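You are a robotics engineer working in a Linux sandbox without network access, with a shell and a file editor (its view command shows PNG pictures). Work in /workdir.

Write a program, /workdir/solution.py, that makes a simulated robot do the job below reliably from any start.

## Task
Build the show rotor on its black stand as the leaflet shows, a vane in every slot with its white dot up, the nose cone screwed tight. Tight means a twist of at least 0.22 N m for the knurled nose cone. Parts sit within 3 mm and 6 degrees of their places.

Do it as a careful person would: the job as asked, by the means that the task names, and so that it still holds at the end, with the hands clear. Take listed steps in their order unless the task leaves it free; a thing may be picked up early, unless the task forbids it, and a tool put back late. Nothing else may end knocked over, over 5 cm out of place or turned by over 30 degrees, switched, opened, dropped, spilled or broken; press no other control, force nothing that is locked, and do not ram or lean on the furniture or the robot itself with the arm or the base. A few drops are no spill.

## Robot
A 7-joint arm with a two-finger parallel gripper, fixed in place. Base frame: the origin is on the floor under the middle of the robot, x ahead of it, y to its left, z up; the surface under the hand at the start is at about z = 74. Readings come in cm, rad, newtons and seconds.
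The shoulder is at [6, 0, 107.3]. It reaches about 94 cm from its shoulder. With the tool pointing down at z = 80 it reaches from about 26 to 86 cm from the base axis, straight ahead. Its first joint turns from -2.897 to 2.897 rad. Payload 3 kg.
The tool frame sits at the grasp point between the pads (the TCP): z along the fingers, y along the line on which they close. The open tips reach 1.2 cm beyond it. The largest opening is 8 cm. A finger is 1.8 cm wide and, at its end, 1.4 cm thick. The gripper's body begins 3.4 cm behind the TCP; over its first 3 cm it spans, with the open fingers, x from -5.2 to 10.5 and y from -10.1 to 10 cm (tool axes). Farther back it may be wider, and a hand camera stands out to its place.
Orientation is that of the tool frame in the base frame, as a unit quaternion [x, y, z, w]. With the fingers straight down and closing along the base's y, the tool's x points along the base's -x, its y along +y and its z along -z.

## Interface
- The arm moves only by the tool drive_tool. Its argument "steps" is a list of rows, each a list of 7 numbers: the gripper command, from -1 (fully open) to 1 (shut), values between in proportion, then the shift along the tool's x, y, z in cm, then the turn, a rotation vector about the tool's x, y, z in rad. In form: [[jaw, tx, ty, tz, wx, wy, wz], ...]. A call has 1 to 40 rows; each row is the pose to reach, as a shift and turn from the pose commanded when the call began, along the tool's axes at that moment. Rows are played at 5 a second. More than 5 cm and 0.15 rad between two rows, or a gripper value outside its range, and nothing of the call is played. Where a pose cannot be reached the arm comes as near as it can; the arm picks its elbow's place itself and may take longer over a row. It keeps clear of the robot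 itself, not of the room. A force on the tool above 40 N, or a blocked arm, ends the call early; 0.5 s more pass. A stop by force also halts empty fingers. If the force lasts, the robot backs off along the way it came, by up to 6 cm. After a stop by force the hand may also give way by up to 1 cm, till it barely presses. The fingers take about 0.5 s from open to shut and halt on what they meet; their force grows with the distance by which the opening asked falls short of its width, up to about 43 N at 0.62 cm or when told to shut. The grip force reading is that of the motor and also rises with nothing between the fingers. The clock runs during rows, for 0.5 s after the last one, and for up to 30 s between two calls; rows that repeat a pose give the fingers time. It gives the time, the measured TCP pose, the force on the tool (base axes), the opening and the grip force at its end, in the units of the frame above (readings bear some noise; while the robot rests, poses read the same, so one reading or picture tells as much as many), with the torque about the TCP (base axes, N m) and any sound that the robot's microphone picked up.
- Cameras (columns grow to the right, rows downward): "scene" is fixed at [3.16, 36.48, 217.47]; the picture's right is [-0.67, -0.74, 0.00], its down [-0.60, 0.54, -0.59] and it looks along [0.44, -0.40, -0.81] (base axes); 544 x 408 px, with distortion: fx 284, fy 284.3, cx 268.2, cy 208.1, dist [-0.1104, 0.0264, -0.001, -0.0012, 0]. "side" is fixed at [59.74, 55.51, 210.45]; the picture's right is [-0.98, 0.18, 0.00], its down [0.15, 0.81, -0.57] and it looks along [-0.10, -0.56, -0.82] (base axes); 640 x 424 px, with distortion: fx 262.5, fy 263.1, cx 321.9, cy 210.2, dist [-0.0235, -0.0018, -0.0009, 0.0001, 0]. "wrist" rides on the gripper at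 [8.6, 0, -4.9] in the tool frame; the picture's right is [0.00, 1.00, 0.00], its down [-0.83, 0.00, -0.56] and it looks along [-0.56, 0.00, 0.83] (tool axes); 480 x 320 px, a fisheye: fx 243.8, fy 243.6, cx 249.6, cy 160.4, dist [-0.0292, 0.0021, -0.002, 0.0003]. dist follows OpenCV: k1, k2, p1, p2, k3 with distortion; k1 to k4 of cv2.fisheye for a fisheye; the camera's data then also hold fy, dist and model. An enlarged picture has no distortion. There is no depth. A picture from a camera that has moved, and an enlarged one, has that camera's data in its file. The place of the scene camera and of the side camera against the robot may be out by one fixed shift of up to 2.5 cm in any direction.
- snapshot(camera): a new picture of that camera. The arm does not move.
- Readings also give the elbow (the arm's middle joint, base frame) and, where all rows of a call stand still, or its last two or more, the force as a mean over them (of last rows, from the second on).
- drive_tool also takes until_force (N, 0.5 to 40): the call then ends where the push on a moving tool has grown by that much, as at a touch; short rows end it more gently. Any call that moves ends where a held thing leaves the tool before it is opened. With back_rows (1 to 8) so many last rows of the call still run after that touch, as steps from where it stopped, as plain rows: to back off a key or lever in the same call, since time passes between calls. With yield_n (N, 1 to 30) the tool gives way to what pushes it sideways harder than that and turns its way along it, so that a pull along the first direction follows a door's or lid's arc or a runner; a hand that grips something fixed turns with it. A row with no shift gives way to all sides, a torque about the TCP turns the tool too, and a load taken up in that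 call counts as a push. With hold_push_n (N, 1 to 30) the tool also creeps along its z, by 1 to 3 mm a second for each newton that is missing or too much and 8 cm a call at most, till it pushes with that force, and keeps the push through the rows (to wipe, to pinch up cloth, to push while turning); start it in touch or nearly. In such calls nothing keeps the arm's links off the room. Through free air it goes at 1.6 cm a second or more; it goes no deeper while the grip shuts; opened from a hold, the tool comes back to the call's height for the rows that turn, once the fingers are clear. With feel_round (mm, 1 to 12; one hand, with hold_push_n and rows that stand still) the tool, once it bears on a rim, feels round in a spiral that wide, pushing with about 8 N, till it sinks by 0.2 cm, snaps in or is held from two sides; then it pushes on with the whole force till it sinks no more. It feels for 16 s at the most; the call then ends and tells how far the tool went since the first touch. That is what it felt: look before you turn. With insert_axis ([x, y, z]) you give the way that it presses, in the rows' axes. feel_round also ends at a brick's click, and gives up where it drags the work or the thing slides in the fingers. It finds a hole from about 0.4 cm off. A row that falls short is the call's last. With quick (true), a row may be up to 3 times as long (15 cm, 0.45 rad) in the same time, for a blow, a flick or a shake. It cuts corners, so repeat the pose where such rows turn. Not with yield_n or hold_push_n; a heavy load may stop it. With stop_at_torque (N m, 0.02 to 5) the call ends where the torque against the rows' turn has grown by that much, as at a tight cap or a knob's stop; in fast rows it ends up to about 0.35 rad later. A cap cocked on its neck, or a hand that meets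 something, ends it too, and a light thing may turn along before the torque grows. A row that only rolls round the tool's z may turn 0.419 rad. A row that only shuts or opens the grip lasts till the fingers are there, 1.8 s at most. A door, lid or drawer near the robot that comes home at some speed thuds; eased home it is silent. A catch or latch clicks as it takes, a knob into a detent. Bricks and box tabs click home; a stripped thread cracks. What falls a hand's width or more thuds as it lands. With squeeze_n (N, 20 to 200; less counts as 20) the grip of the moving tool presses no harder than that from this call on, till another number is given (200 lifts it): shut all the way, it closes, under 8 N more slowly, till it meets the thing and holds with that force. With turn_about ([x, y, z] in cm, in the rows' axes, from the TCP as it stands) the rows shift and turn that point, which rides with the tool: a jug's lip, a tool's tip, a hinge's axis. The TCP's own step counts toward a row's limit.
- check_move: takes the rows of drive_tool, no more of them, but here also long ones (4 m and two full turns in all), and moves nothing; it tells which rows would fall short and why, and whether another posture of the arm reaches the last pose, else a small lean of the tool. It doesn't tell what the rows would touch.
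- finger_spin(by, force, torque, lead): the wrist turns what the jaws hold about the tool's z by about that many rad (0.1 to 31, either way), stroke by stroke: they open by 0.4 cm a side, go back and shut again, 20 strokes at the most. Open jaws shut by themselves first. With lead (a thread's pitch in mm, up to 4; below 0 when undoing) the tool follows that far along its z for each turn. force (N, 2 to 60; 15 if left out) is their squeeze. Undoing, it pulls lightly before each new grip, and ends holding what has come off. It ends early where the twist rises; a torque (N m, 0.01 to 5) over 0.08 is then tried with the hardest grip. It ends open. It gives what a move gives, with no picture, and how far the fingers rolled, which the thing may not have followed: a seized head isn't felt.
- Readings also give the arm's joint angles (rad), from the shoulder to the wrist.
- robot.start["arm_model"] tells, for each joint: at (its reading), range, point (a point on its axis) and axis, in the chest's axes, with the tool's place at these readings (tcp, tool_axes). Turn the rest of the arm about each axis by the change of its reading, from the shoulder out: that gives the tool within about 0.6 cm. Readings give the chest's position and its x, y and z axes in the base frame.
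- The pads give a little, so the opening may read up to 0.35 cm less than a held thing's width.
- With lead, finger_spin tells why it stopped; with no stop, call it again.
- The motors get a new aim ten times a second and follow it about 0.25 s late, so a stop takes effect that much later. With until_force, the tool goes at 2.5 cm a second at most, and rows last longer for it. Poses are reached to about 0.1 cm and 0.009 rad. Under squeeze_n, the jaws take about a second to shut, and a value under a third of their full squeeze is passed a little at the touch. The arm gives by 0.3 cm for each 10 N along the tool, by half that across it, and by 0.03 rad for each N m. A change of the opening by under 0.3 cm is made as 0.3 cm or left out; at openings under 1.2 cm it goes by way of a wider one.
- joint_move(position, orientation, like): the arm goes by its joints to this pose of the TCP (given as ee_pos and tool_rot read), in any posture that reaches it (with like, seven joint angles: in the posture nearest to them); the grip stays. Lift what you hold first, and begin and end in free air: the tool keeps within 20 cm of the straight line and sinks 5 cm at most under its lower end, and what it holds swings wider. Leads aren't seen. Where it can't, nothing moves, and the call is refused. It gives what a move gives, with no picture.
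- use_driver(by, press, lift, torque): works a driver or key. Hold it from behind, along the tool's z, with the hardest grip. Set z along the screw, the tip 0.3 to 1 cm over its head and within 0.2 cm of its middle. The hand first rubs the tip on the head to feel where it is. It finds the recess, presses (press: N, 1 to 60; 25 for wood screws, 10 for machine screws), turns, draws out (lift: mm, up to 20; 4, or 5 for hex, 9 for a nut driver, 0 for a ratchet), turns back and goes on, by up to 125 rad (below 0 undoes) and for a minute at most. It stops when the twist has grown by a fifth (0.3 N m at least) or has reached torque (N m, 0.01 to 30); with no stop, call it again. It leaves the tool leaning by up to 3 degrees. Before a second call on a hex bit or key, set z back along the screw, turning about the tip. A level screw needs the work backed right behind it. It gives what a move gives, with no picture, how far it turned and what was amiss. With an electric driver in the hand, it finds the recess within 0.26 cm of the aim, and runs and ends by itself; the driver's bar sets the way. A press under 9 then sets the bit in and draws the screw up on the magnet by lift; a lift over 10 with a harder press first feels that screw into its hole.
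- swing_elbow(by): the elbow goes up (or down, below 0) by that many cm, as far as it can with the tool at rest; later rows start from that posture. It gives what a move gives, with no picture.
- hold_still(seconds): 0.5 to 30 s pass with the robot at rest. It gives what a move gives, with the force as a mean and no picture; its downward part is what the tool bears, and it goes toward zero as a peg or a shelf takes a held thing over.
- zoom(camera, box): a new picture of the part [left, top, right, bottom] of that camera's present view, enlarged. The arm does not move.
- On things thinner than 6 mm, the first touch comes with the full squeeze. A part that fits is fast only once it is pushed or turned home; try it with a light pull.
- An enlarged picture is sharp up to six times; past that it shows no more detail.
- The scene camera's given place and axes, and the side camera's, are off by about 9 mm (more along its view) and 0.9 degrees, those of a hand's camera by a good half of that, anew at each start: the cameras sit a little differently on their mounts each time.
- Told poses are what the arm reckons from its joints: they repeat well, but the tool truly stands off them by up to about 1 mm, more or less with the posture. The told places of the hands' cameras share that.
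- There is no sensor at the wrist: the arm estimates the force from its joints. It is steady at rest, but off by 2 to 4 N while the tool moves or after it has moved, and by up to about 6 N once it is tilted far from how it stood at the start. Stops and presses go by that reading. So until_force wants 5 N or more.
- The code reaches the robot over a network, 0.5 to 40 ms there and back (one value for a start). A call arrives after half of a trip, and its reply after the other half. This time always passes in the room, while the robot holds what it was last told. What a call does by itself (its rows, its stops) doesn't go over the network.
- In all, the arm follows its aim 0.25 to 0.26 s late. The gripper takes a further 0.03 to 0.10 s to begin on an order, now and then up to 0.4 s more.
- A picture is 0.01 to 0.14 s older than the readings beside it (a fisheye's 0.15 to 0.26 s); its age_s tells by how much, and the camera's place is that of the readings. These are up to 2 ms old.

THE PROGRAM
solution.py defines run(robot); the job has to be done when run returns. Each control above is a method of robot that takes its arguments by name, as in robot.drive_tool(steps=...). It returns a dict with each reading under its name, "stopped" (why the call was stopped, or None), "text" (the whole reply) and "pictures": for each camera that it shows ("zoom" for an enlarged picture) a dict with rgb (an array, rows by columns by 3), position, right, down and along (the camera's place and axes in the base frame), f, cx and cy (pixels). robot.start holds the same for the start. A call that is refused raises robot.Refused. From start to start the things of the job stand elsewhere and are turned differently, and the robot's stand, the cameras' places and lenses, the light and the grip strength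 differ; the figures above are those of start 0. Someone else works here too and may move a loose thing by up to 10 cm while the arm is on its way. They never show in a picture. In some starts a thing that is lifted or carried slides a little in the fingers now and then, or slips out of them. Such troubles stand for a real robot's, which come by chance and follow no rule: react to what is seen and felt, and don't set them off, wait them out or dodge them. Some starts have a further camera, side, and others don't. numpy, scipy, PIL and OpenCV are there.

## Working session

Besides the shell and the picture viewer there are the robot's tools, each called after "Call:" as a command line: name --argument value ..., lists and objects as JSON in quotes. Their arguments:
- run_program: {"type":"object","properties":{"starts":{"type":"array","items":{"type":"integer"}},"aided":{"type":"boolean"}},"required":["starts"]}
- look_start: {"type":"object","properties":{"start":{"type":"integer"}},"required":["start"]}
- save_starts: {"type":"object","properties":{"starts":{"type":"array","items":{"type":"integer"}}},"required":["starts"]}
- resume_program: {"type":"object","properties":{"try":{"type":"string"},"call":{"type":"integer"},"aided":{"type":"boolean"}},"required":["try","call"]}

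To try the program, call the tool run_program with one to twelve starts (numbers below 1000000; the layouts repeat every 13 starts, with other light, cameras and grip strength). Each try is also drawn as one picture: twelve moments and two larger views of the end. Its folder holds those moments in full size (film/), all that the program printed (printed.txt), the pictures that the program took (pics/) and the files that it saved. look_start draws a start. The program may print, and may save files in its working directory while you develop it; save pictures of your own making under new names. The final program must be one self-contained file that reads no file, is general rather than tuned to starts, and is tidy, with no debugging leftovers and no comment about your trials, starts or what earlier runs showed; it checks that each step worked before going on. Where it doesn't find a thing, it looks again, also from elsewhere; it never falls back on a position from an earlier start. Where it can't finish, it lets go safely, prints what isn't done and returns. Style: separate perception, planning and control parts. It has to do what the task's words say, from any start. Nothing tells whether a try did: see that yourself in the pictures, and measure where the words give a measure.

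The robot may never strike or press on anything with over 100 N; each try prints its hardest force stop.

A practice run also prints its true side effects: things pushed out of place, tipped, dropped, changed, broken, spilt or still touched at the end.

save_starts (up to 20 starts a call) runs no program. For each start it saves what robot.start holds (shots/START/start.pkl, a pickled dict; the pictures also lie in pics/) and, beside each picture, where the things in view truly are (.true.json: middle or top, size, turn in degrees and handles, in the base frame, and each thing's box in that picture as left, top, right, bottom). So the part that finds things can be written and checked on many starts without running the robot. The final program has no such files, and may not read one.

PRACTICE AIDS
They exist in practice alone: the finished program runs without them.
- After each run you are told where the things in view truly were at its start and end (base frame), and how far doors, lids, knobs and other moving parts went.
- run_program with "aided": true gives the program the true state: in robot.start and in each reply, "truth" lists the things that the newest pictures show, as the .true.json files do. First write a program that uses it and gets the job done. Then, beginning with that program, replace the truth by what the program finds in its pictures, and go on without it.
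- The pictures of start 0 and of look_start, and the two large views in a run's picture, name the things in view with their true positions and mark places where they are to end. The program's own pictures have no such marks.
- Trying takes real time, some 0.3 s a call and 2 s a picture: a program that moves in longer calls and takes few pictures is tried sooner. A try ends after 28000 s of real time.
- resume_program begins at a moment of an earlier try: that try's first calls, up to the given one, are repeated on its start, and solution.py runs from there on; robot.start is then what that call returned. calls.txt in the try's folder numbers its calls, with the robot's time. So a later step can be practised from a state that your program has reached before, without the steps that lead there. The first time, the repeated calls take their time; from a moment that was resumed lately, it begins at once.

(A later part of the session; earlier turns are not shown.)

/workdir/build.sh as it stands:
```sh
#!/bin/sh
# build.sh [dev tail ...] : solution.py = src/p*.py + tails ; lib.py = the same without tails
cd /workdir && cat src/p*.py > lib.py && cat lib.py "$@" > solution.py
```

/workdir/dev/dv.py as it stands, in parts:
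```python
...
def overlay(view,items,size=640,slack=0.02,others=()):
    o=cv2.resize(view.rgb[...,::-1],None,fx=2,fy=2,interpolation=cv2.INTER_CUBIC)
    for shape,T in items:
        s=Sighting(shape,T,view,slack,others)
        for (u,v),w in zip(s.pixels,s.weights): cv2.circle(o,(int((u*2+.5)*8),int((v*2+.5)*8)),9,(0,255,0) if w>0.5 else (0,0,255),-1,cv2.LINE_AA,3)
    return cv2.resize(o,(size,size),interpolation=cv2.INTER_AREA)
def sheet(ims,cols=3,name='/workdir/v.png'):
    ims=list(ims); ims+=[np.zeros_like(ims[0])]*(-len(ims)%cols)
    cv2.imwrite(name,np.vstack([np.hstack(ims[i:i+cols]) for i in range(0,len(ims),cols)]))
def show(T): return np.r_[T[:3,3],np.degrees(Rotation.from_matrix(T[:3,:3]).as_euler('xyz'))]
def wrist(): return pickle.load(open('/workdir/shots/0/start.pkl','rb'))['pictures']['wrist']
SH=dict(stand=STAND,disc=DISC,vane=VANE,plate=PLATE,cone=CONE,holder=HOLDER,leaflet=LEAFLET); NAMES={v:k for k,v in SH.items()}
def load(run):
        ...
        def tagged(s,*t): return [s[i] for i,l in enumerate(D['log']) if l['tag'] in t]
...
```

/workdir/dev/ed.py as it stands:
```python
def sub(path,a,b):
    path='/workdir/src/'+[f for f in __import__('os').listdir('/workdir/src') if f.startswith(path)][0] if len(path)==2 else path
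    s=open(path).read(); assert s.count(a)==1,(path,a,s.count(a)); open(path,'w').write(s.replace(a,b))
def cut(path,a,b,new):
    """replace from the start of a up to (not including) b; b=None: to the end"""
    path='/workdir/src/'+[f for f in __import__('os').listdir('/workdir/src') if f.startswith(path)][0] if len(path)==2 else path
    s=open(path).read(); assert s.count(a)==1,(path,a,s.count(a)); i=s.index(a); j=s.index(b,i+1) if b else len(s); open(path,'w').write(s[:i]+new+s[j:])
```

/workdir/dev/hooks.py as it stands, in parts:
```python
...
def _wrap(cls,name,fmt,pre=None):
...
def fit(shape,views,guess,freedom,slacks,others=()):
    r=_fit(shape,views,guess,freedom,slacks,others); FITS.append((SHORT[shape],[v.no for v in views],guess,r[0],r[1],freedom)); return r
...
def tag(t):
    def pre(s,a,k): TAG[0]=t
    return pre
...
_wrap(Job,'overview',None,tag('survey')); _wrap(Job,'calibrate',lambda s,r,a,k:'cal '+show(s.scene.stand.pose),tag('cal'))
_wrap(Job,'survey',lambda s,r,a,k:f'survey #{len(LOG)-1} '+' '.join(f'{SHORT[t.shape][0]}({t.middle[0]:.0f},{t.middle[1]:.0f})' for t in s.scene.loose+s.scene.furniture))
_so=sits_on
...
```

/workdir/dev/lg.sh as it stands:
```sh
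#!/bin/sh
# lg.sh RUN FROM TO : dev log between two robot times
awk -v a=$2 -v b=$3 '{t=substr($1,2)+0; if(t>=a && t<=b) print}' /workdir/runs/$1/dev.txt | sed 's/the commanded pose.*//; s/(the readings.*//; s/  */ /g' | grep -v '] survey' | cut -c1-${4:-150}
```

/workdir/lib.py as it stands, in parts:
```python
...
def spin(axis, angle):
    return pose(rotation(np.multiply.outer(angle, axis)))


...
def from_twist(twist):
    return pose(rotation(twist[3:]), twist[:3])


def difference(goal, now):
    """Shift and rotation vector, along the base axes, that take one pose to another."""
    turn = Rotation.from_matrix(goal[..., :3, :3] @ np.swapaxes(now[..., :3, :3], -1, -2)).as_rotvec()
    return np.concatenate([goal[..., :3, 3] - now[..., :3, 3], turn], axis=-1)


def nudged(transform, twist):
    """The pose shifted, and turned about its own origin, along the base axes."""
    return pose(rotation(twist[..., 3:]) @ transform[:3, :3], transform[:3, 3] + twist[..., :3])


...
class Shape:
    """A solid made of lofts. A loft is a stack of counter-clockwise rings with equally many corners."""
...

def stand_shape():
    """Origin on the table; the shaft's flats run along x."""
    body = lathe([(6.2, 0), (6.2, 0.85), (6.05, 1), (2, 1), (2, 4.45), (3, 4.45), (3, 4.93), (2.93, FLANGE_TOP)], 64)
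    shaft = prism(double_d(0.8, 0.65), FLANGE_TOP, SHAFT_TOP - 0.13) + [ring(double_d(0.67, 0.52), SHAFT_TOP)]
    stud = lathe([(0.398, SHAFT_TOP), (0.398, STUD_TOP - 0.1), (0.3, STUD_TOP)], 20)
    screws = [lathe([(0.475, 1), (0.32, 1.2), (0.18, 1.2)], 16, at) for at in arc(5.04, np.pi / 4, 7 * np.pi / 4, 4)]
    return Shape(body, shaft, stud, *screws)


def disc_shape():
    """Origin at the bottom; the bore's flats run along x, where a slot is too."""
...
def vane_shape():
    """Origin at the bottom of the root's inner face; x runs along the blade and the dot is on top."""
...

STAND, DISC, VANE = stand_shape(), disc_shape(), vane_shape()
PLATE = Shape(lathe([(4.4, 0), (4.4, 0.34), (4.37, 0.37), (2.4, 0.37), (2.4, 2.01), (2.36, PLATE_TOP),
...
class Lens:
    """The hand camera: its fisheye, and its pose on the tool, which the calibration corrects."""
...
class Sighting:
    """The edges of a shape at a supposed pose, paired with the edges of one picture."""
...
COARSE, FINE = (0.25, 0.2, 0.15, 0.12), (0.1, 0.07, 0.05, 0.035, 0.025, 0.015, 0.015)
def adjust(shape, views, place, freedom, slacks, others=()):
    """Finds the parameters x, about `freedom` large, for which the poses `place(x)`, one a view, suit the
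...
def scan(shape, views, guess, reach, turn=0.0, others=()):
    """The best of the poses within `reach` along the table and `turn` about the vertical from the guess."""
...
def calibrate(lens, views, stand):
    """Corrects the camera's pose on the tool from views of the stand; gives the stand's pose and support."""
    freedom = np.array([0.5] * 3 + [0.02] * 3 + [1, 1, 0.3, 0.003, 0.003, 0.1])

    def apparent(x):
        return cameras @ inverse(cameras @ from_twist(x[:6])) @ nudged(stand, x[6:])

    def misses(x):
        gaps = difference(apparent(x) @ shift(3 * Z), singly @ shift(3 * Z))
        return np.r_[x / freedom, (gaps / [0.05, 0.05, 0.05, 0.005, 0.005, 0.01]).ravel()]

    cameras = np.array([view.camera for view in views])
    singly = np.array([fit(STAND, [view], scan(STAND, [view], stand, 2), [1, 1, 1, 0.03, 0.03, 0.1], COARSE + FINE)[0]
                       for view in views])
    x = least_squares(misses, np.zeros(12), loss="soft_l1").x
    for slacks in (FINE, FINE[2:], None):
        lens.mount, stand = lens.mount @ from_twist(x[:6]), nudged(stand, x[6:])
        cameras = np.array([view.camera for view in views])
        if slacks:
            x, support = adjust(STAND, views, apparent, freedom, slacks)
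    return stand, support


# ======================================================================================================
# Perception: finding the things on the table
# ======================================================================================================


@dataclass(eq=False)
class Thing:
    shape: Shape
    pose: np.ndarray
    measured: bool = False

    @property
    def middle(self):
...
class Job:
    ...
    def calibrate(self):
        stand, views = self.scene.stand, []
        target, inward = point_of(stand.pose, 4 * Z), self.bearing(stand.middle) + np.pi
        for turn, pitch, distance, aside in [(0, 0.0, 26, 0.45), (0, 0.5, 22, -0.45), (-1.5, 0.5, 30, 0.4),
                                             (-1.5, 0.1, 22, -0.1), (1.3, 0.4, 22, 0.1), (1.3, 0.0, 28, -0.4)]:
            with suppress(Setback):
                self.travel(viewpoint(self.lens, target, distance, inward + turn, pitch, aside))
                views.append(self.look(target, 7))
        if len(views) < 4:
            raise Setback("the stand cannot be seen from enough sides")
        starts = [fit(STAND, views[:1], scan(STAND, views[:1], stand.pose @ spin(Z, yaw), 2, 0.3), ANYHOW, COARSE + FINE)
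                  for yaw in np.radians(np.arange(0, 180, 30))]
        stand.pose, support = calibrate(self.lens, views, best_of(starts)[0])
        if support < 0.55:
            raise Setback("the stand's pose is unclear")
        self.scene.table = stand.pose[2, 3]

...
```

View /workdir/v.png

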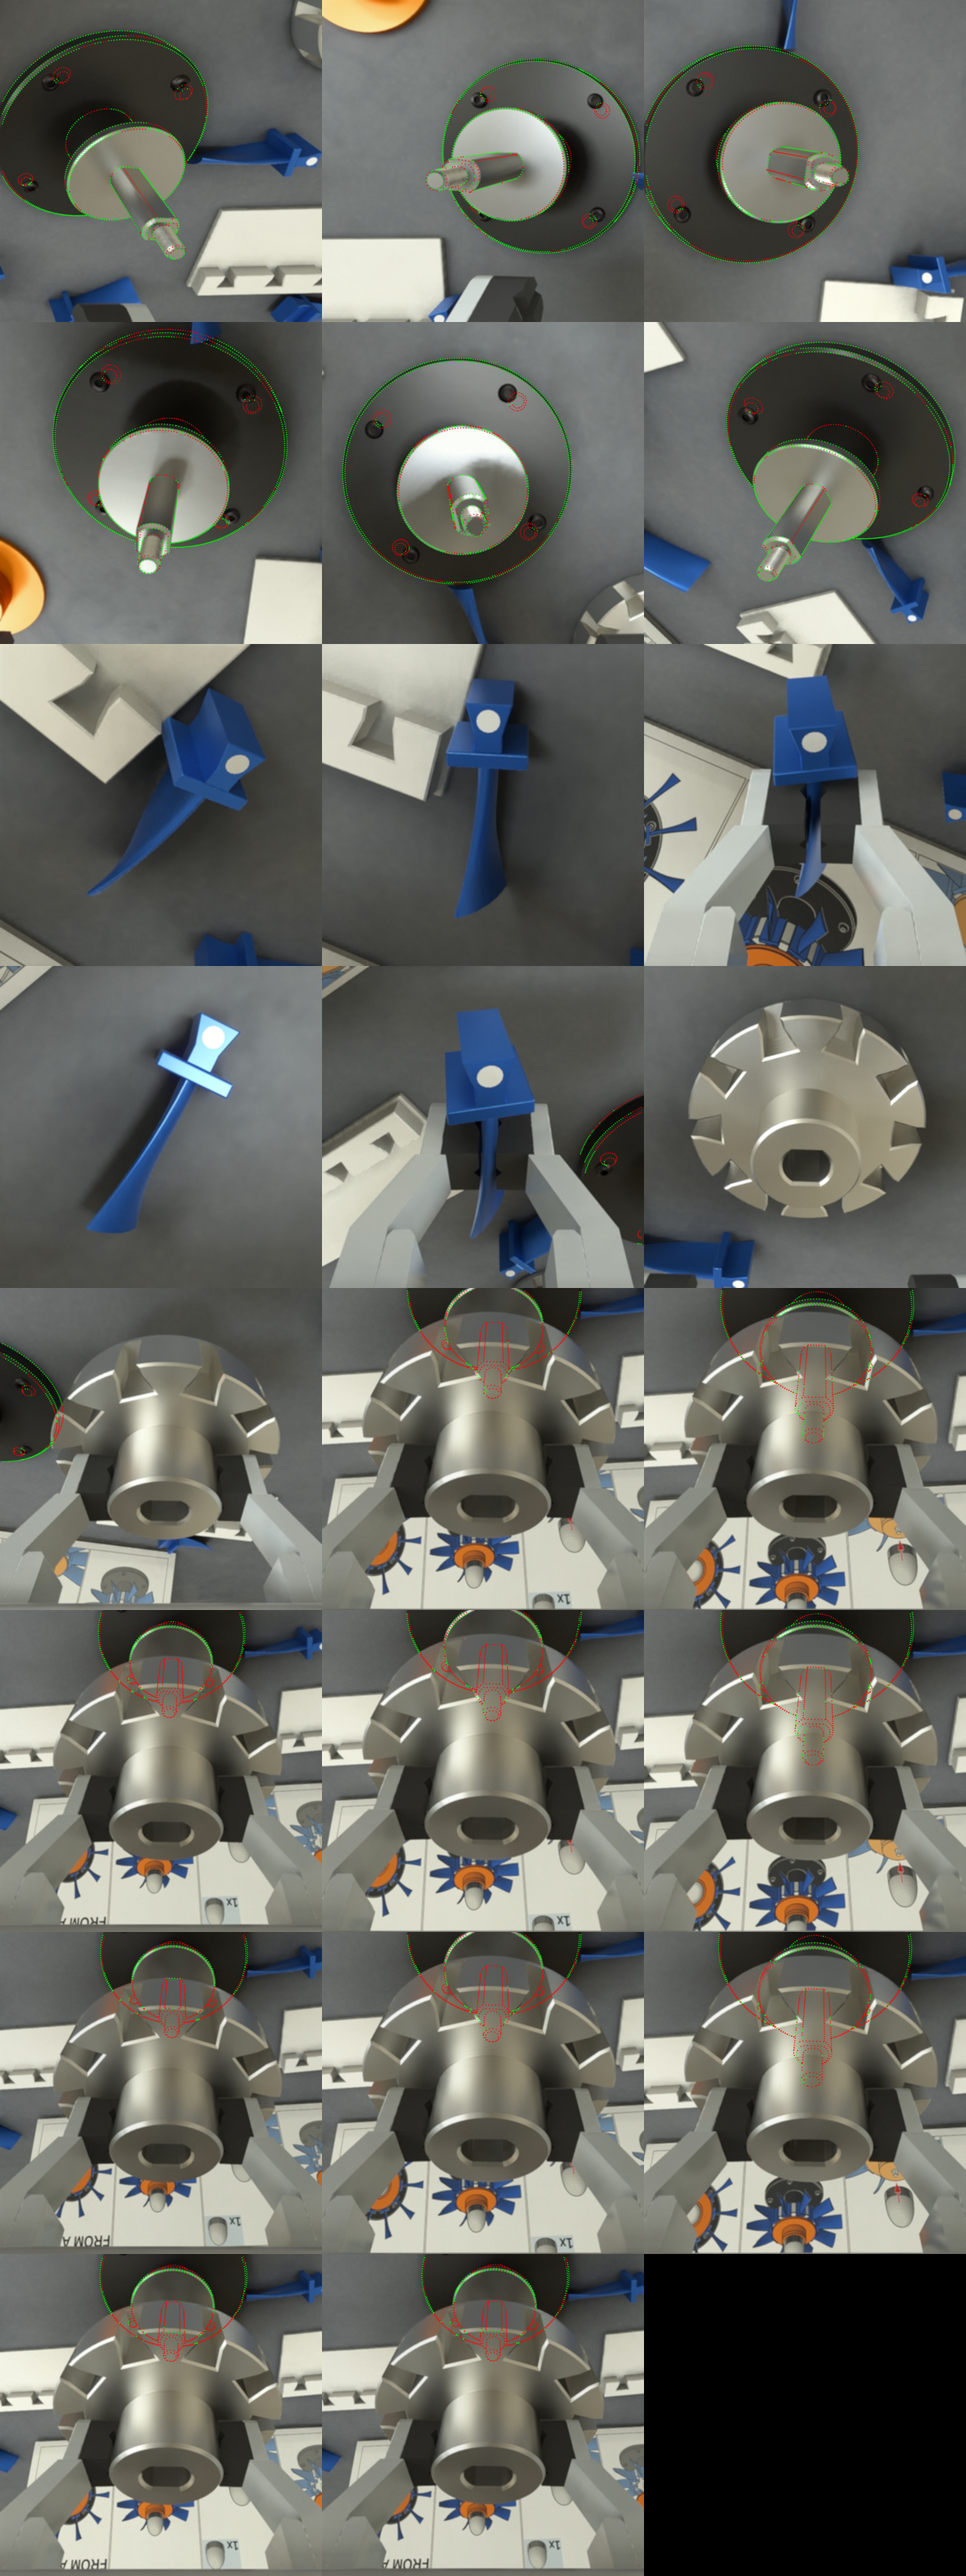

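```bash
cd /workdir && PYTHONPATH=dev python3 - <<'EOF'
from ed import *
sub('p2','''def stand_shape():
    """Origin on the table; the shaft's flats run along x."""''','''def stand_shapes():
    """The stand, and those parts of it that show its turn. Origin on the table; the shaft's flats run along x."""''')
sub('p2',"    return Shape(body, shaft, stud, *screws)","    return Shape(body, shaft, stud, *screws), Shape(shaft, *screws)")
sub('p2',"STAND, DISC, VANE = stand_shape(), disc_shape(), vane_shape()","(STAND, STAND_MARKS), DISC, VANE = stand_shapes(), disc_shape(), vane_shape()")
cut('p3','    cameras = np.array([view.camera for view in views])\n    singly',None,'''    cameras = np.array([view.camera for view in views])
    singly = np.array([fit(STAND, [view], scan(STAND, [view], stand, 2), [1, 1, 1, 0.03, 0.03, 1e-3], COARSE + FINE)[0]
                       for view in views])
    x = least_squares(misses, np.zeros(12), loss="soft_l1").x
    for slacks in (FINE, FINE[2:], None):
        lens.mount, stand = lens.mount @ from_twist(x[:6]), nudged(stand, x[6:])
        cameras = np.array([view.camera for view in views])
        if slacks:
            stand = turned_right(stand, views) if slacks is FINE else stand
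            x, support = adjust(STAND, views, apparent, freedom, slacks)
    return stand, support


def turned_right(stand, views):
    """The stand's pose, turned about its axis to where the flats and the screws are seen."""
    def support(turned):
        return sum(Sighting(STAND_MARKS, turned, view, 0.06, [Thing(STAND, turned)]).weights.mean() for view in views)

    for turns in (np.arange(0, 180, 3.0), np.arange(-2, 3.0)):
        stand = max(stand @ spin(Z, np.radians(turns)), key=support)
    return stand


''')
sub('p3',"(gaps / [0.05, 0.05, 0.05, 0.005, 0.005, 0.01])","(gaps / [0.05, 0.05, 0.05, 0.005, 0.005, 1])")
cut('p7',"        starts = [fit(STAND","        if support < 0.55","        stand.pose, support = calibrate(self.lens, views, stand.pose)\n")
sub('dev/hooks.py',"_wrap(Job,'survey',","_wrap(Job,'find_stand',None,tag('first')); _wrap(Job,'pick',None,tag('pick'))\n_wrap(Job,'survey',")
EOF
./build.sh dev/hooks.py; cat > dev/t19.py <<'EOF'
from dv import *
for run in sys.argv[1:]:
    D,L=load(run); V=L.tagged('cal')[:6]; T=D['scenes'][V[0].no][0][1]; old=D['mount']; D['lens'].mount=Lens(wrist()).mount; t0=time.time()
    T,s=calibrate(D['lens'],V,T); t1=time.time()-t0
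    ss=[np.mean([Sighting(STAND_MARKS,T@spin(Z,y),v,0.06,[Thing(STAND,T@spin(Z,y))]).weights.mean() for v in V]) for y in np.radians([0,8,45,90])]
    print(run,show(T).round(2),round(s,2),np.round(ss,2),difference(old,D['lens'].mount).round(3),round(t1,1))
EOF
(python3 dev/t19.py 014_start{1,2,3,4,5,6} > /tmp/a & python3 dev/t19.py 014_start{7,8,9,10,11,12} > /tmp/b; wait; cat /tmp/a /tmp/b)
```

```text
014_start1 [ 50.54  44.92  73.98   0.01   0.02 135.27] 0.77 [0.86 0.52 0.37 0.65] [-0.009  0.011 -0.006  0.     0.    -0.   ] 7.8
014_start2 [57.59 16.1  74.05 -0.14 -0.11 90.49] 0.73 [0.85 0.53 0.36 0.68] [ 0.002  0.    -0.001  0.    -0.    -0.   ] 7.9
014_start3 [57.48 16.01 73.88  0.01 -0.03 90.06] 0.8 [0.87 0.55 0.37 0.69] [-0. -0. -0. -0. -0.  0.] 7.9
014_start4 [57.5  20.88 74.06  0.04  0.13 89.47] 0.71 [0.82 0.5  0.35 0.69] [ 0.002  0.001  0.     0.    -0.     0.   ] 8.2
014_start5 [57.49 16.06 74.03 -0.02 -0.05 90.08] 0.81 [0.89 0.55 0.4  0.72] [-0.001  0.001  0.002  0.     0.    -0.   ] 7.0
014_start6 [57.5  15.98 74.03  0.05  0.01 90.11] 0.78 [0.85 0.54 0.37 0.69] [ 0.  0.  0.  0. -0. -0.] 5.9
014_start7 [ 62.53 -19.09  74.02  -0.07   0.01  90.19] 0.73 [0.82 0.48 0.35 0.6 ] [ 0.    -0.    -0.002  0.     0.    -0.   ] 8.1
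014_start8 [67.56  6.02 74.06 -0.06 -0.07 90.18] 0.79 [0.88 0.52 0.38 0.67] [-0. -0. -0. -0.  0.  0.] 7.9
014_start9 [62.5   1.04 73.96 -0.1   0.01 90.01] 0.74 [0.84 0.51 0.35 0.65] [ 0.017 -0.    -0.019  0.    -0.    -0.   ] 7.9
014_start10 [ 50.64  44.92  73.94  -0.     0.06 134.92] 0.72 [0.82 0.5  0.34 0.63] [ 0.001  0.005  0.007  0.    -0.     0.   ] 8.1
014_start11 [57.42 16.02 73.93  0.04  0.16 90.32] 0.77 [0.85 0.53 0.38 0.71] [-0.     0.001 -0.     0.     0.    -0.   ] 8.4
014_start12 [62.51 25.99 74.01  0.03 -0.05 90.  ] 0.75 [0.84 0.51 0.36 0.7 ] [ 0. -0.  0. -0. -0.  0.] 6.6
```

```bash
cd /workdir && dev/lg.sh 014_start1 0 400 | grep -v 'inspect.*True' | grep -n -A14 'MOUNTED 1 ' | tail -15; echo; dev/lg.sh 014_start12 0 400 | grep -A12 'MOUNTED 1 '
```

```text
54:[298] #57 MOUNTED 1 -0.04 0.05 0.02 -0.1 0.0 -0.0 sup 0.82
55-[309] #59 grip 2.77 -0.02 1.51 -4.4 1.8 178.3 w 0.4 sup 0.70 z 7.12
56-[316] #60 grip 2.73 -0.01 1.53 -4.5 1.8 178.5 w 0.4 sup 0.77 z 7.85
57-[316] lined up: base 0.85 corr [-0.03 0. -0.37 0.01 0. -0. ] q [ 0.7 0.6 -0. 2. -0.1 0.6 1.6]
58-[318] !! #61 the vane is not in the fingers as it should be <mount lower check_grip> 0.00>0.28(14)
59-[320] #62 grip 2.61 -0.21 1.31 11.1 5.9 156.4 w 0.4 sup 0.00>0.44(14) z 5.55
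60-[320] set down
61-[358] #68 grip 2.79 -0.02 1.47 -4.3 2.0 178.4 w 0.4 sup 0.72 z 7.20
62-[364] #69 grip 2.82 -0.01 1.47 -4.6 2.3 178.4 w 0.4 sup 0.77 z 7.92
63-[364] lined up: base 0.84 corr [ 0.04 -0.09 -0.41 -0. -0.01 -0. ] q [ 0.7 0.6 -0. 2. -0.1 0.6 1.6]
64-[367] !! #70 the vane is not in the fingers as it should be <mount lower check_grip> 0.00>0.31(14)
65-[369] #71 grip 2.90 0.25 1.27 5.7 4.9 177.7 w 0.4 sup 0.00>0.37(14) z 5.65
66-[369] set down
67-[371] swing the force on the tool passed its limit at 43 N 
68-[371] !! #71 the arm did not arrive (the force on the tool passed its limit at 43 N 

[186] #26 MOUNTED 1 0.04 -0.02 0.04 -0.0 0.0 -0.1 sup 0.75
[191] #27 inspect vane True 75.62 30.70 74.06 0.5 1.3 -36.1 sup 0.73
[198] #28 grip 2.71 -0.02 1.46 -4.4 1.9 178.3 w 0.41 sup 0.67>0.67(15) z 7.06
[205] #29 grip 2.69 -0.02 1.47 -4.3 2.0 178.4 w 0.41 sup 0.70 z 7.89
[205] lined up: base 0.80 corr [-0.04 -0.03 -0.42 0. -0. 0. ] q [ 0.5 0.6 0. 1.8 0.1 0.8 -1.1]
[208] !! #30 the vane is not in the fingers as it should be <mount lower check_grip> 0.00>0.00(14)
[210] !! #31 the vane is not in the fingers as it should be <persist free_hand check_grip> 0.00>0.00(14)
[210] set down
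[213] swing the force on the tool passed its limit at 41 N 
[213] !! #31 the arm did not arrive (the force on the tool passed its limit at 41 N 
[214] #32 grip 3.98 -0.05 1.32 -5.6 3.3 168.2 w 0.75 sup 0.23>0.59(14) z 5.59
[214] set down
[217] swing the force on the tool passed its limit at 40 N 
```

```bash
cd /workdir && for s in 3 6; do echo == $s; dev/lg.sh 014_start$s 0 2000 190 | grep -B7 -A2 -m3 '!!'; done; echo; dev/lg.sh 014_start3 0 2000 190 | grep -B4 -m1 'arrive (None'
```

```text
== 3
[89] #14 inspect vane True 70.59 3.69 74.24 11.6 5.2 157.5 sup 0.49>0.78(7)
[98] #15 grip 2.93 -0.04 2.15 -5.9 -10.9 179.8 w 0.4 sup 0.44>0.76(3) z 7.04
[98] set down
[109] no grasp cone 69.34 28.81 73.88 0.0 0.0 0.6
[116] #16 inspect vane True 68.76 28.10 74.60 0.5 2.4 132.4 sup 0.64>0.64(19)
[116] #17 inspect vane True 70.13 35.96 74.32 1.2 1.0 179.9 sup 0.50>0.74(7)
[116] #18 inspect cone False 69.34 28.81 73.88 0.0 0.0 0.6 sup 0.32>0.32(13)
[130] !! #19 the vane is not in the fingers as it should be <make_room pick check_grip> 0.23>0.33(15)
[132] !! #20 the vane is not in the fingers as it should be <persist free_hand check_grip> 0.24>0.34(14)
[132] set down
[139] line stopped in row 3: the force on the tool changed by off [ 0.02 0.02 3.61 0. -0. 0.01] F [-1.8 1.5 -2.1] T [0.11, -0.17, 0.1] q [ 0.4 0.19 -0.14 2.73 0.94 0.32 -1. ]
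--
[280] #50 grip 2.99 0.00 1.67 -5.8 -10.2 -179.9 w 0.42 sup 0.74 z 7.82
[280] lined up: base 0.85 corr [-0.04 0. -0.35 0. -0. 0.01] q [-0.3 0.3 0.5 2.5 -0.9 0.3 -2.5]
[283] #51 grip 3.00 0.01 1.67 -6.2 -10.0 -179.8 w 0.42 sup 0.71 z 5.35
[286] #52 MOUNTED 5 -0.14 0.07 0.24 0.6 6.2 0.1 sup 0.81
[286] grasp cost 1.9
[291] #53 inspect vane True 70.14 36.01 74.34 0.9 1.2 -179.9 sup 0.72
[298] #54 grip 2.94 -0.03 2.09 -5.5 -10.5 179.5 w 0.4 sup 0.77 z 7.50
[298] !! #54 no free way <lower line_up travel> 0.77
[299] #55 grip 2.94 -0.03 2.09 -5.5 -10.5 179.5 w 0.4 sup 0.77 z 7.50
[299] set down
== 6
[165] line stopped in row 8: the force on the tool changed by off [ 0.01 0.05 0.15 0.01 -0. -0. ] F [-0.5 -0.5 0.3] T [-0.03, -0.04, -0.08] q [ 0.22 0.36 0.16 2.33 -0.17 0.6 -2.29]
[165] #37 grip 3.11 0.03 1.57 -2.5 0.9 178.4 w 0.39 sup 0.00>0.45(14) z 5.57
[168] #38 grip 2.97 -0.02 2.06 -7.2 4.8 -179.9 w 0.39 sup 0.37>0.62(14) z 9.34
[173] #39 grip 3.05 -0.09 2.00 -7.1 4.4 178.6 w 0.39 sup 0.77 z 7.95
[173] lined up: base 0.87 corr [-0.06 0.07 -0.49 0. -0. -0.03] q [ 0.4 0.3 0. 2.3 -0.1 0.7 -2.4]
[176] #40 grip 2.84 0.13 1.77 0.1 5.4 -177.2 w 0.39 sup 0.00>0.61(14) z 5.62
[179] #41 grip 2.98 -0.03 2.05 -7.2 4.8 180.0 w 0.39 sup 0.29>0.63(14) z 9.42
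[179] !! #41 the vane does not go on <build persist mount lower> 0.29>0.63(14)
[182] #42 grip 3.07 -0.10 1.99 -7.1 4.6 178.5 w 0.39 sup 0.68>0.77(2) z 9.46
[182] set down
--
[230] #50 grip 4.34 -0.39 2.49 -17.8 -19.8 -178.3 w 0.39 sup 0.74 z 5.25
[233] #51 MOUNTED 4 -0.04 0.01 0.12 0.3 6.3 0.2 sup 0.76
[233] grasp cost 1.9
[238] #52 inspect vane True 69.30 27.57 74.51 0.8 1.2 179.0 sup 0.68>0.68(7)
[245] #53 grip 2.73 -0.02 1.46 -4.1 1.9 178.4 w 0.39 sup 0.69 z 7.51
[251] #54 grip 2.69 -0.01 1.47 -4.3 1.6 178.6 w 0.42 sup 0.63>0.63(14) z 7.82
[251] lined up: base 0.86 corr [ 0.03 -0.09 -0.34 -0. -0.01 0.01] q [ 0.3 0.3 0. 2.4 -0.2 0.5 -3. ]
[254] !! #55 the vane is not in the fingers as it should be <mount lower check_grip> 0.00>0.09(14)
[256] !! #56 the vane is not in the fingers as it should be <persist free_hand check_grip> 0.00>0.14(14)
[256] set down
[288] #61 inspect vane True 46.06 33.42 74.13 0.7 1.4 40.2 sup 0.71

[612] grasp cost 5.9
[619] #117 grip 3.23 -0.01 1.89 -1.0 -34.9 90.9 w 6.36 sup 0.76 z 6.99
[619] set down
[620] swing None off [35.8 18.64 0.02 0.03 0.01 -1.99] q [ 0.58 1.14 0.05 0.98 -0.51 0.46 -2.45] like [ 0.61 0.23 -0.06 2.36 0.87 0.86 0.72]
[620] !! #117 the arm did not arrive (None) <fetch set_down travel> 0.76
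```

```bash
cd /workdir && dev/lg.sh 014_start11 0 2000 190 | grep -B3 '!!' | head -50
```

```text
[105] line stopped in row 9: the force on the tool changed by off [-0. 0.05 0.14 -0. 0. -0. ] F [-0.4 0.6 -0.3] T [0.04, -0.06, 0.06] q [ 0.7 0.45 -0.45 2.32 0.33 0.39 1.6 ]
[105] #22 grip 2.80 -0.09 1.54 7.0 11.2 177.4 w 0.4 sup 0.00>0.45(14) z 5.89
[108] #23 grip 2.64 0.02 1.70 -3.2 9.2 178.9 w 0.4 sup 0.34>0.52(14) z 9.69
[108] !! #23 the vane has turned in the fingers <mount lower line_up> 0.34>0.52(14)
--
[198] #39 inspect vane True 35.42 22.78 74.04 0.8 1.2 39.5 sup 0.71
[204] #40 grip 2.94 -0.03 1.59 -5.6 -9.8 -179.9 w 0.42 sup 0.71 z 7.25
[209] line None off [ 0.15 -0.03 0.47 -0. 0.01 0. ] F [ 0.1 -0.8 8.7] T [0.18, 0.35, 0.06] q [ 0.22 0.52 -0.01 1.97 0.25 0.78 0.34]
[209] !! #40 the arm did not arrive (None) <lower line_up move> 0.71
[210] #41 grip 3.19 -0.01 2.29 -8.0 -18.1 -175.3 w 0.42 sup 0.31>0.49(14) z 7.21
[210] set down
[213] line None off [-0.18 0.02 -0.47 -0. -0. -0. ] F [-1.6 0.6 0.2] T [0.16, -0.19, -0.01] q [ 0.22 0.46 -0.02 1.98 0.24 0.82 0.35]
[213] !! #41 the arm did not arrive (None) <set_down travel move> 0.31>0.49(14)
--
[323] lined up: base 0.88 corr [-0.07 -0.02 0.02 0.01 -0. 0. ] q [ 0.4 0.4 0. 2.1 0.1 0.6 -1.2]
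[326] line stopped in row 8: the force on the tool changed by off [ 0.01 0.01 0.09 -0. -0. 0. ] F [-1.4 0.4 -0.3] T [0.18, -0.13, 0.05] q [ 0.37 0.49 0.03 2.14 0.09 0.57 -1.26]
[326] #67 grip 2.69 0.65 1.52 4.9 17.1 169.3 w 0.42 sup 0.01>0.36(14) z 5.79
[328] !! #68 the vane is not in the fingers as it should be <mount lower check_grip> 0.21>0.34(14)
--
[391] #81 grip 2.74 -0.04 1.26 -4.7 1.1 -179.9 w 0.4 sup 0.38>0.39(14) z 8.36
[393] #82 grip 2.87 0.19 1.23 -5.0 2.9 -171.2 w 0.4 sup 0.41>0.49(14) z 7.28
[396] line None off [-0.04 -0.38 -0.19 -0.01 0.01 -0.02] F [-0.2 -6.7 -3.3] T [-0.04, 0.05, -0.32] q [ 0.36 0.38 0.05 2.26 -0.02 0.61 -1.94]
[396] !! #82 the arm did not arrive (None) <lower line_up move> 0.41>0.49(14)
[397] #83 grip 2.90 0.18 1.32 -4.4 4.4 -171.1 w 0.42 sup 0.41>0.42(14) z 7.32
[397] set down
[399] swing the force on the tool passed its limit at 40 N 
[399] !! #83 the arm did not arrive (the force on the tool passed its limit at 40 N 
[400] #84 grip 3.57 0.27 1.51 -7.1 10.2 -172.9 w 0.44 sup 0.31>0.43(14) z 7.08
[400] set down
[403] swing the force on the tool passed its limit at 45 N 
[403] !! #84 the arm did not arrive (the force on the tool passed its limit at 45 N 
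[404] #85 grip 3.40 0.09 2.38 -0.3 29.5 -177.5 w 0.42 sup 0.30>0.45(14) z 7.42
[404] set down
[406] swing the force on the tool passed its limit at 47 N 
[406] !! #85 the arm did not arrive (the force on the tool passed its limit at 47 N 
[407] #86 grip 3.85 -0.29 3.09 -15.7 33.0 167.8 w 0.4 sup 0.41>0.73(2) z 7.17
[407] set down
[409] swing the held thing left the tool; 
[409] !! #86 the arm did not arrive (the held thing left the tool; 
[478] #103 inspect vane True 51.02 -16.53 74.02 0.2 1.2 -112.0 sup 0.81
[484] #104 grip 2.99 -0.05 1.70 -6.0 -10.1 179.7 w 0.42 sup 0.79 z 7.05
[492] line None off [ 0.11 0.15 0.61 -0. -0.01 -0. ] F [-0.8 0. 12.9] T [-0.24, -0.11, 0.11] q [ 0.41 0.35 0.04 2.25 -0.36 0.64 -1.43]
[492] !! #104 the arm did not arrive (None) <lower line_up move> 0.79
--
[583] #124 inspect vane True 39.67 28.15 74.03 0.7 1.4 39.2 sup 0.72
[589] #125 grip 2.95 -0.03 1.56 -4.9 -10.7 179.9 w 0.42 sup 0.70 z 7.19
[594] line None off [ 0.07 0.1 0.52 -0. -0.01 0. ] F [ 0.1 -0.5 14.3] T [-0.12, 0.12, 0.22] q [ 0.38 0.35 0.07 2.27 -0.4 0.61 -1.4 ]
[594] !! #125 the arm did not arrive (None) <lower line_up move> 0.70
--
[674] #143 inspect vane True 39.57 29.06 74.05 0.5 1.8 35.1 sup 0.71
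```

```bash
cd /workdir && cat > dev/pv.py <<'EOF'
"""pv.py RUN:no... : pictures with the best fits drawn (suffix r: raw)"""
from dv import *
ims=[]; args=[]; run=None
for a in sys.argv[1:]:
    if 'start' in a: run=a; D,L=load(run)
    else: args.append((run,D,L,a))
for run,D,L,n in args:
    raw=n.endswith('r'); n=int(n.rstrip('r')); v=L[n]; best={}
    for f in D.get('fits',[]):
        if f[1]==[v.no%len(L)] and f[4]>best.get(f[0],(0,))[0]: best[f[0]]=(f[4],f[3])
    o=overlay(v,[] if raw else [(SH[k],b[1]) for k,b in best.items()],size=480 if len(args)<=6 else 380)
    cv2.putText(o,f'{run.split("start")[1]}#{v.no} '+' '.join(f'{k} {b[0]:.2f}' for k,b in best.items()),(5,18),0,.55,(0,255,255),2); ims.append(o)
sheet(ims,min(len(ims),3 if len(args)<=6 else 4))
EOF
python3 dev/pv.py 014_start11 40 41 81 105 014_start3 16 18 19 117 014_start6 35 37 38 50; dev/lg.sh 014_start11 484 500
```

```text
[484] #104 grip 2.99 -0.05 1.70 -6.0 -10.1 179.7 w 0.42 sup 0.79 z 7.05
[492] line None off [ 0.11 0.15 0.61 -0. -0.01 -0. ] F [-0.8 0. 12.9] T [-0.24, -0.11, 0.11] q [ 0.41 0.35 0.04 2.25 -0.36 0.64 -1.43]
[492] !! #104 the arm did not arrive (None) <lower line_up move> 0.79
[493] #105 grip 3.01 -0.04 1.59 -5.6 -5.2 179.3 w 0.42 sup 0.47>0.69(3) z 8.84
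[493] set down
[499] line stopped in row 9: the force on the tool changed by off [ 0.02 0.07 0.29 0. -0. -0. ] F [0.3 1.3 0.4] T [0.07, 0.11, 0.16] q [ 0.71 0.48 -0.
```

View /workdir/v.png

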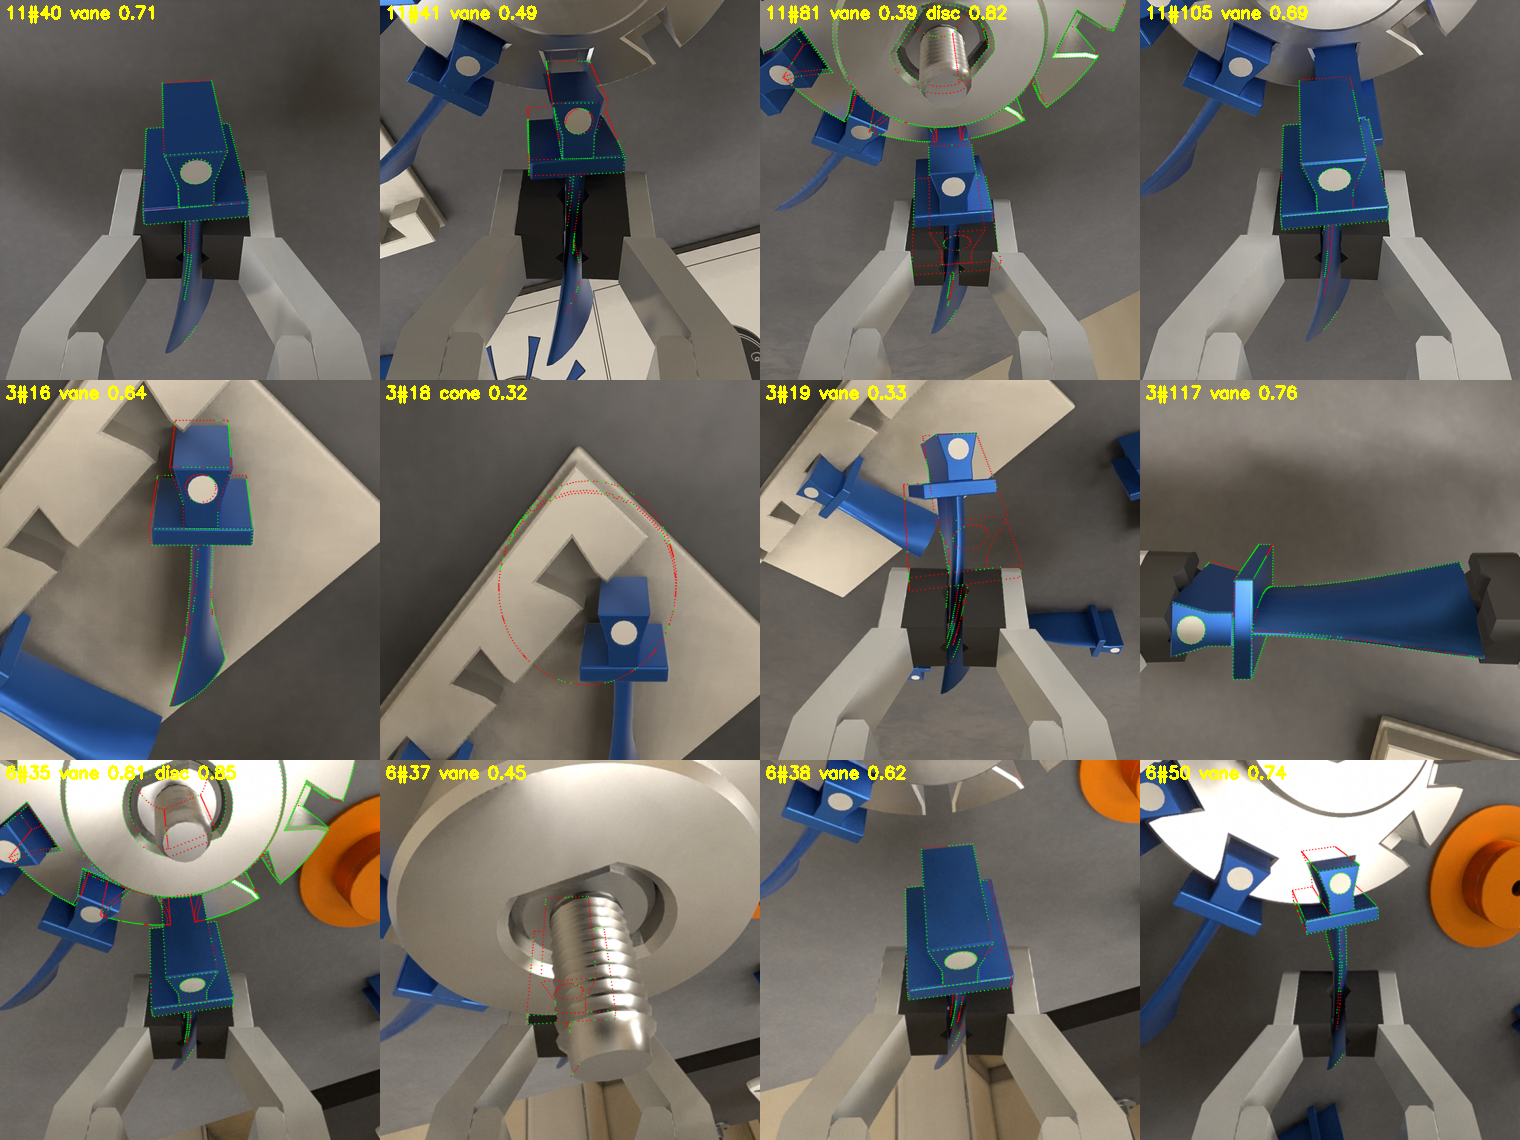

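```bash
cd /workdir && for s in 5 7 8; do echo == $s; dev/lg.sh 014_start$s 0 2000 110 | grep -E ' grip |!!|set down' | grep -B2 -E '!!.*(left the|turned|not in)' | grep -v '^--'; done; echo; grep -c 'w 6\.[23]' runs/014*/dev.txt | tr '\n' ' '; echo; dev/lg.sh 014_start2 0 2000 110 | grep -B12 -m1 '!!'
```

```text
== 5
[79] #15 grip 3.56 -0.04 1.38 -9.8 1.8 178.0 w 0.44 sup 0.66>0.79(3) z 7.17
[79] set down
[84] !! #15 the arm did not arrive (the held thing left the tool; 
[199] #32 grip 3.01 -0.03 1.60 -5.6 -9.7 179.9 w 0.42 sup 0.74 z 5.36
[219] #36 grip 2.91 -0.04 1.64 -5.5 -9.8 179.9 w 0.42 sup 0.74 z 7.08
[222] !! #36 the arm did not arrive (the held thing left the tool; 
[275] #44 grip 3.21 0.79 1.23 1.1 42.6 90.6 w 6.38 sup 0.83 z 7.94
[275] set down
[281] !! #44 the arm did not arrive (the held thing left the tool; 
[430] #69 grip 3.65 -0.09 1.68 -11.9 -20.6 -177.3 w 0.46 sup 0.78 z 5.30
[447] #72 grip 2.91 -0.03 1.61 -5.6 -10.6 -179.8 w 0.42 sup 0.73 z 7.05
[448] !! #72 the arm did not arrive (the held thing left the tool; 
[483] !! #78 the arm did not arrive (stopped in row 5: the held thing left the tool; 
[629] #111 grip 1.42 0.32 1.70 -22.4 19.1 166.5 w 0.4 sup 0.37>0.51(14) z 6.54
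[632] #112 grip 0.89 1.48 1.07 -26.9 25.6 150.1 w 0.4 sup 0.36>0.46(14) z 11.51
[632] !! #112 the vane has turned in the fingers <mount lower line_up> 0.36>0.46(14)
== 7
[185] #33 grip 2.72 -0.01 1.21 -28.1 6.7 157.9 w 0.42 sup 0.27>0.43(14) z 6.31
[188] #34 grip 2.92 -0.03 2.06 -5.1 28.2 177.2 w 0.42 sup 0.18>0.38(14) z 10.43
[188] !! #34 the vane has turned in the fingers <mount lower line_up> 0.18>0.38(14)
[191] set down
[230] #42 grip 2.92 -0.05 1.99 -5.8 -10.4 179.4 w 0.42 sup 0.71 z 7.18
[234] !! #42 the arm did not arrive (the held thing left the tool; 
[322] #59 grip 2.90 -0.02 1.58 -5.1 -10.2 179.8 w 0.43 sup 0.64>0.64(14) z 7.94
[325] #60 grip 2.96 -0.02 1.55 -5.3 -9.5 179.6 w 0.43 sup 0.58>0.58(14) z 5.37
[345] !! #62 the arm did not arrive (stopped in row 5: the held thing left the tool; 
[547] #89 grip 3.18 0.86 1.20 -0.8 42.6 90.8 w 6.36 sup 0.70 z 7.87
[547] set down
[548] !! #89 the arm did not arrive (stopped in row 3: the held thing left the tool; 
== 8
[118] #20 grip 2.69 0.02 1.49 -4.2 2.2 179.4 w 0.41 sup 0.69 z 7.05
[125] #21 grip 2.74 -0.03 1.47 -4.4 2.2 178.4 w 0.41 sup 0.77 z 7.91
[128] !! #22 the vane is not in the fingers as it should be <mount lower check_grip> 0.00>0.26(14)
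[130] !! #23 the vane is not in the fingers as it should be <persist free_hand check_grip> 0.00>0.34(14)
[130] set down
[166] #29 grip 2.95 -0.04 1.60 -5.4 -9.6 179.7 w 0.44 sup 0.78 z 7.10
[169] !! #29 the arm did not arrive (the held thing left the tool; 
[455] #85 grip 2.29 -0.29 0.79 -15.6 7.6 169.8 w 0.41 sup 0.00>0.38(14) z 6.21
[457] #86 grip 2.84 -0.01 0.89 -4.7 10.8 179.2 w 0.41 sup 0.25>0.42(14) z 10.43
[457] !! #86 the vane has turned in the fingers <mount lower line_up> 0.25>0.42(14)

runs/014_start1/dev.txt:0 runs/014_start10/dev.txt:0 runs/014_start11/dev.txt:0 runs/014_start12/dev.txt:0 runs/014_start2/dev.txt:34 runs/014_start3/dev.txt:10 runs/014_start4/dev.txt:1 runs/014_start5/dev.txt:5 runs/014_start6/dev.txt:0 runs/014_start7/dev.txt:4 runs/014_start8/dev.txt:1 runs/014_start9/dev.txt:0 
[454] line stopped in row 9: the force on the tool changed by off [ 0.06 -0.07 -0. 0. 0. 0. ] F [-1.4 -0.8 2.2
[457] grasp cost 8.1
[461] #79 inspect vane True 39.19 30.23 75.11 90.1 2.0 39.9 sup 0.88
[461] grasp cost 8.1
[468] #80 grip 0.89 0.42 1.15 89.8 0.3 -177.5 w 2.38 sup 0.77 z 8.06
[468] set down
[473] line stopped in row 9: the force on the tool changed by off [ 0.02 0.04 0.02 -0. 0. -0. ] F [-0.8 -0.6 1
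[476] grasp cost 8.1
[480] #81 inspect vane True 39.08 30.40 75.11 90.1 2.0 39.1 sup 0.87
[480] grasp cost 8.1
[487] #82 grip 0.85 0.49 1.15 90.7 0.7 -178.2 w 2.38 sup 0.80 z 8.04
[487] set down
[495] !! #82 the vane cannot be taken the right way <build persist mount fetch> 
```

```bash
cd /workdir && dev/lg.sh 014_start4 0 2000 120 | grep -B9 -m1 '!!'; grep '] survey' runs/014_start4/dev.txt | head -3; dev/lg.sh 014_start9 0 2000 120 | grep -B2 -m2 '!!'; grep '] survey' runs/014_start9/dev.txt | head -3;  dev/lg.sh 014_start1 0 2000 120 | grep -B4 -m1 '!!'
```

```text
[219] grasp cost 3.1
[229] #35 inspect vane True 75.92 28.33 74.05 -0.0 0.9 -111.7 sup 0.78
[229] grasp cost 2.8
[242] #36 inspect vane True 75.80 28.58 74.16 -0.3 1.6 -111.4 sup 0.76
[242] grasp cost 2.9
[255] #37 inspect vane True 75.85 28.35 73.99 0.3 1.1 -111.7 sup 0.77
[255] grasp cost 2.7
[268] #38 inspect vane True 75.77 28.63 74.05 -0.3 1.6 -111.4 sup 0.75
[268] grasp cost 2.9
[268] !! #38 the vane's pose is unclear <persist mount fetch pick> 
[88] survey #23 v(74,39) v(75,11) v(75,25) v(76,55) v(63,24) v(73,1) v(66,-16) v(65,37) v(55,0) p(56,35) d(50,55) c(47,22) l(89,22) h(66,2) h(66,41)
[322] survey #54 v(74,39) v(75,11) v(75,25) v(76,55) v(73,1) v(66,-16) v(41,36) v(43,6) v(55,0) p(56,35) c(37,24) l(89,23) h(66,41) h(66,2)
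[678] survey #121 p(56,35) c(37,24) l(89,23) h(66,41) h(66,2)
[35] cal 62.51 1.04 73.98 -0.1 -0.0 90.2
[66] #12 inspect cone False 71.42 -1.58 73.96 -0.0 -0.0 1.3 sup 0.08>0.08(13)
[66] !! #12 the nose cone is not where it was <persist make_room pick inspect> 
--
[473] #94 MOUNTED 12 0.04 -0.01 0.19 0.1 0.4 0.2 sup 0.77
[480] #95 inspect cone False 77.14 0.68 73.95 0.0 -0.0 0.2 sup 0.28>0.30(13)
[480] !! #95 the nose cone is not where it was <mount fetch pick inspect> 
[35] survey #11 v(83,21) v(73,-34) v(61,-15) v(58,-26) v(58,7) v(63,30) v(61,22) v(69,-14) v(69,7) v(44,-26) p(62,-40) d(52,22) c(71,-2) l(95,-8) h(72,21) h(74,-18)
[80] survey #16 v(83,21) v(73,-34) v(61,-15) v(58,-26) v(63,30) v(58,7) v(61,22) v(69,-14) v(69,7) v(44,-26) p(62,-40) d(52,22) c(77,1) l(95,-8) h(72,21) h(74,-18)
[493] survey #99 c(77,1) l(96,-8) h(74,-18) h(72,21)
[90] #15 inspect cone False 50.42 63.02 73.99 -0.0 -0.0 0.1 sup 0.23>0.26(13)
[98] #16 grip 2.60 -0.00 1.48 -4.5 2.3 178.8 w 0.4 sup 0.69 z 7.10
[98] set down
[110] no grasp cone 50.42 63.02 73.99 -0.0 -0.0 0.1
[110] !! #16 no part can be taken <build persist make_room choose> 
```

```bash
cd /workdir && python3 dev/pv.py 014_start9 95 100r 014_start4 3r 4r 014_start1 2r 3r
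```

```text
(no output)
```

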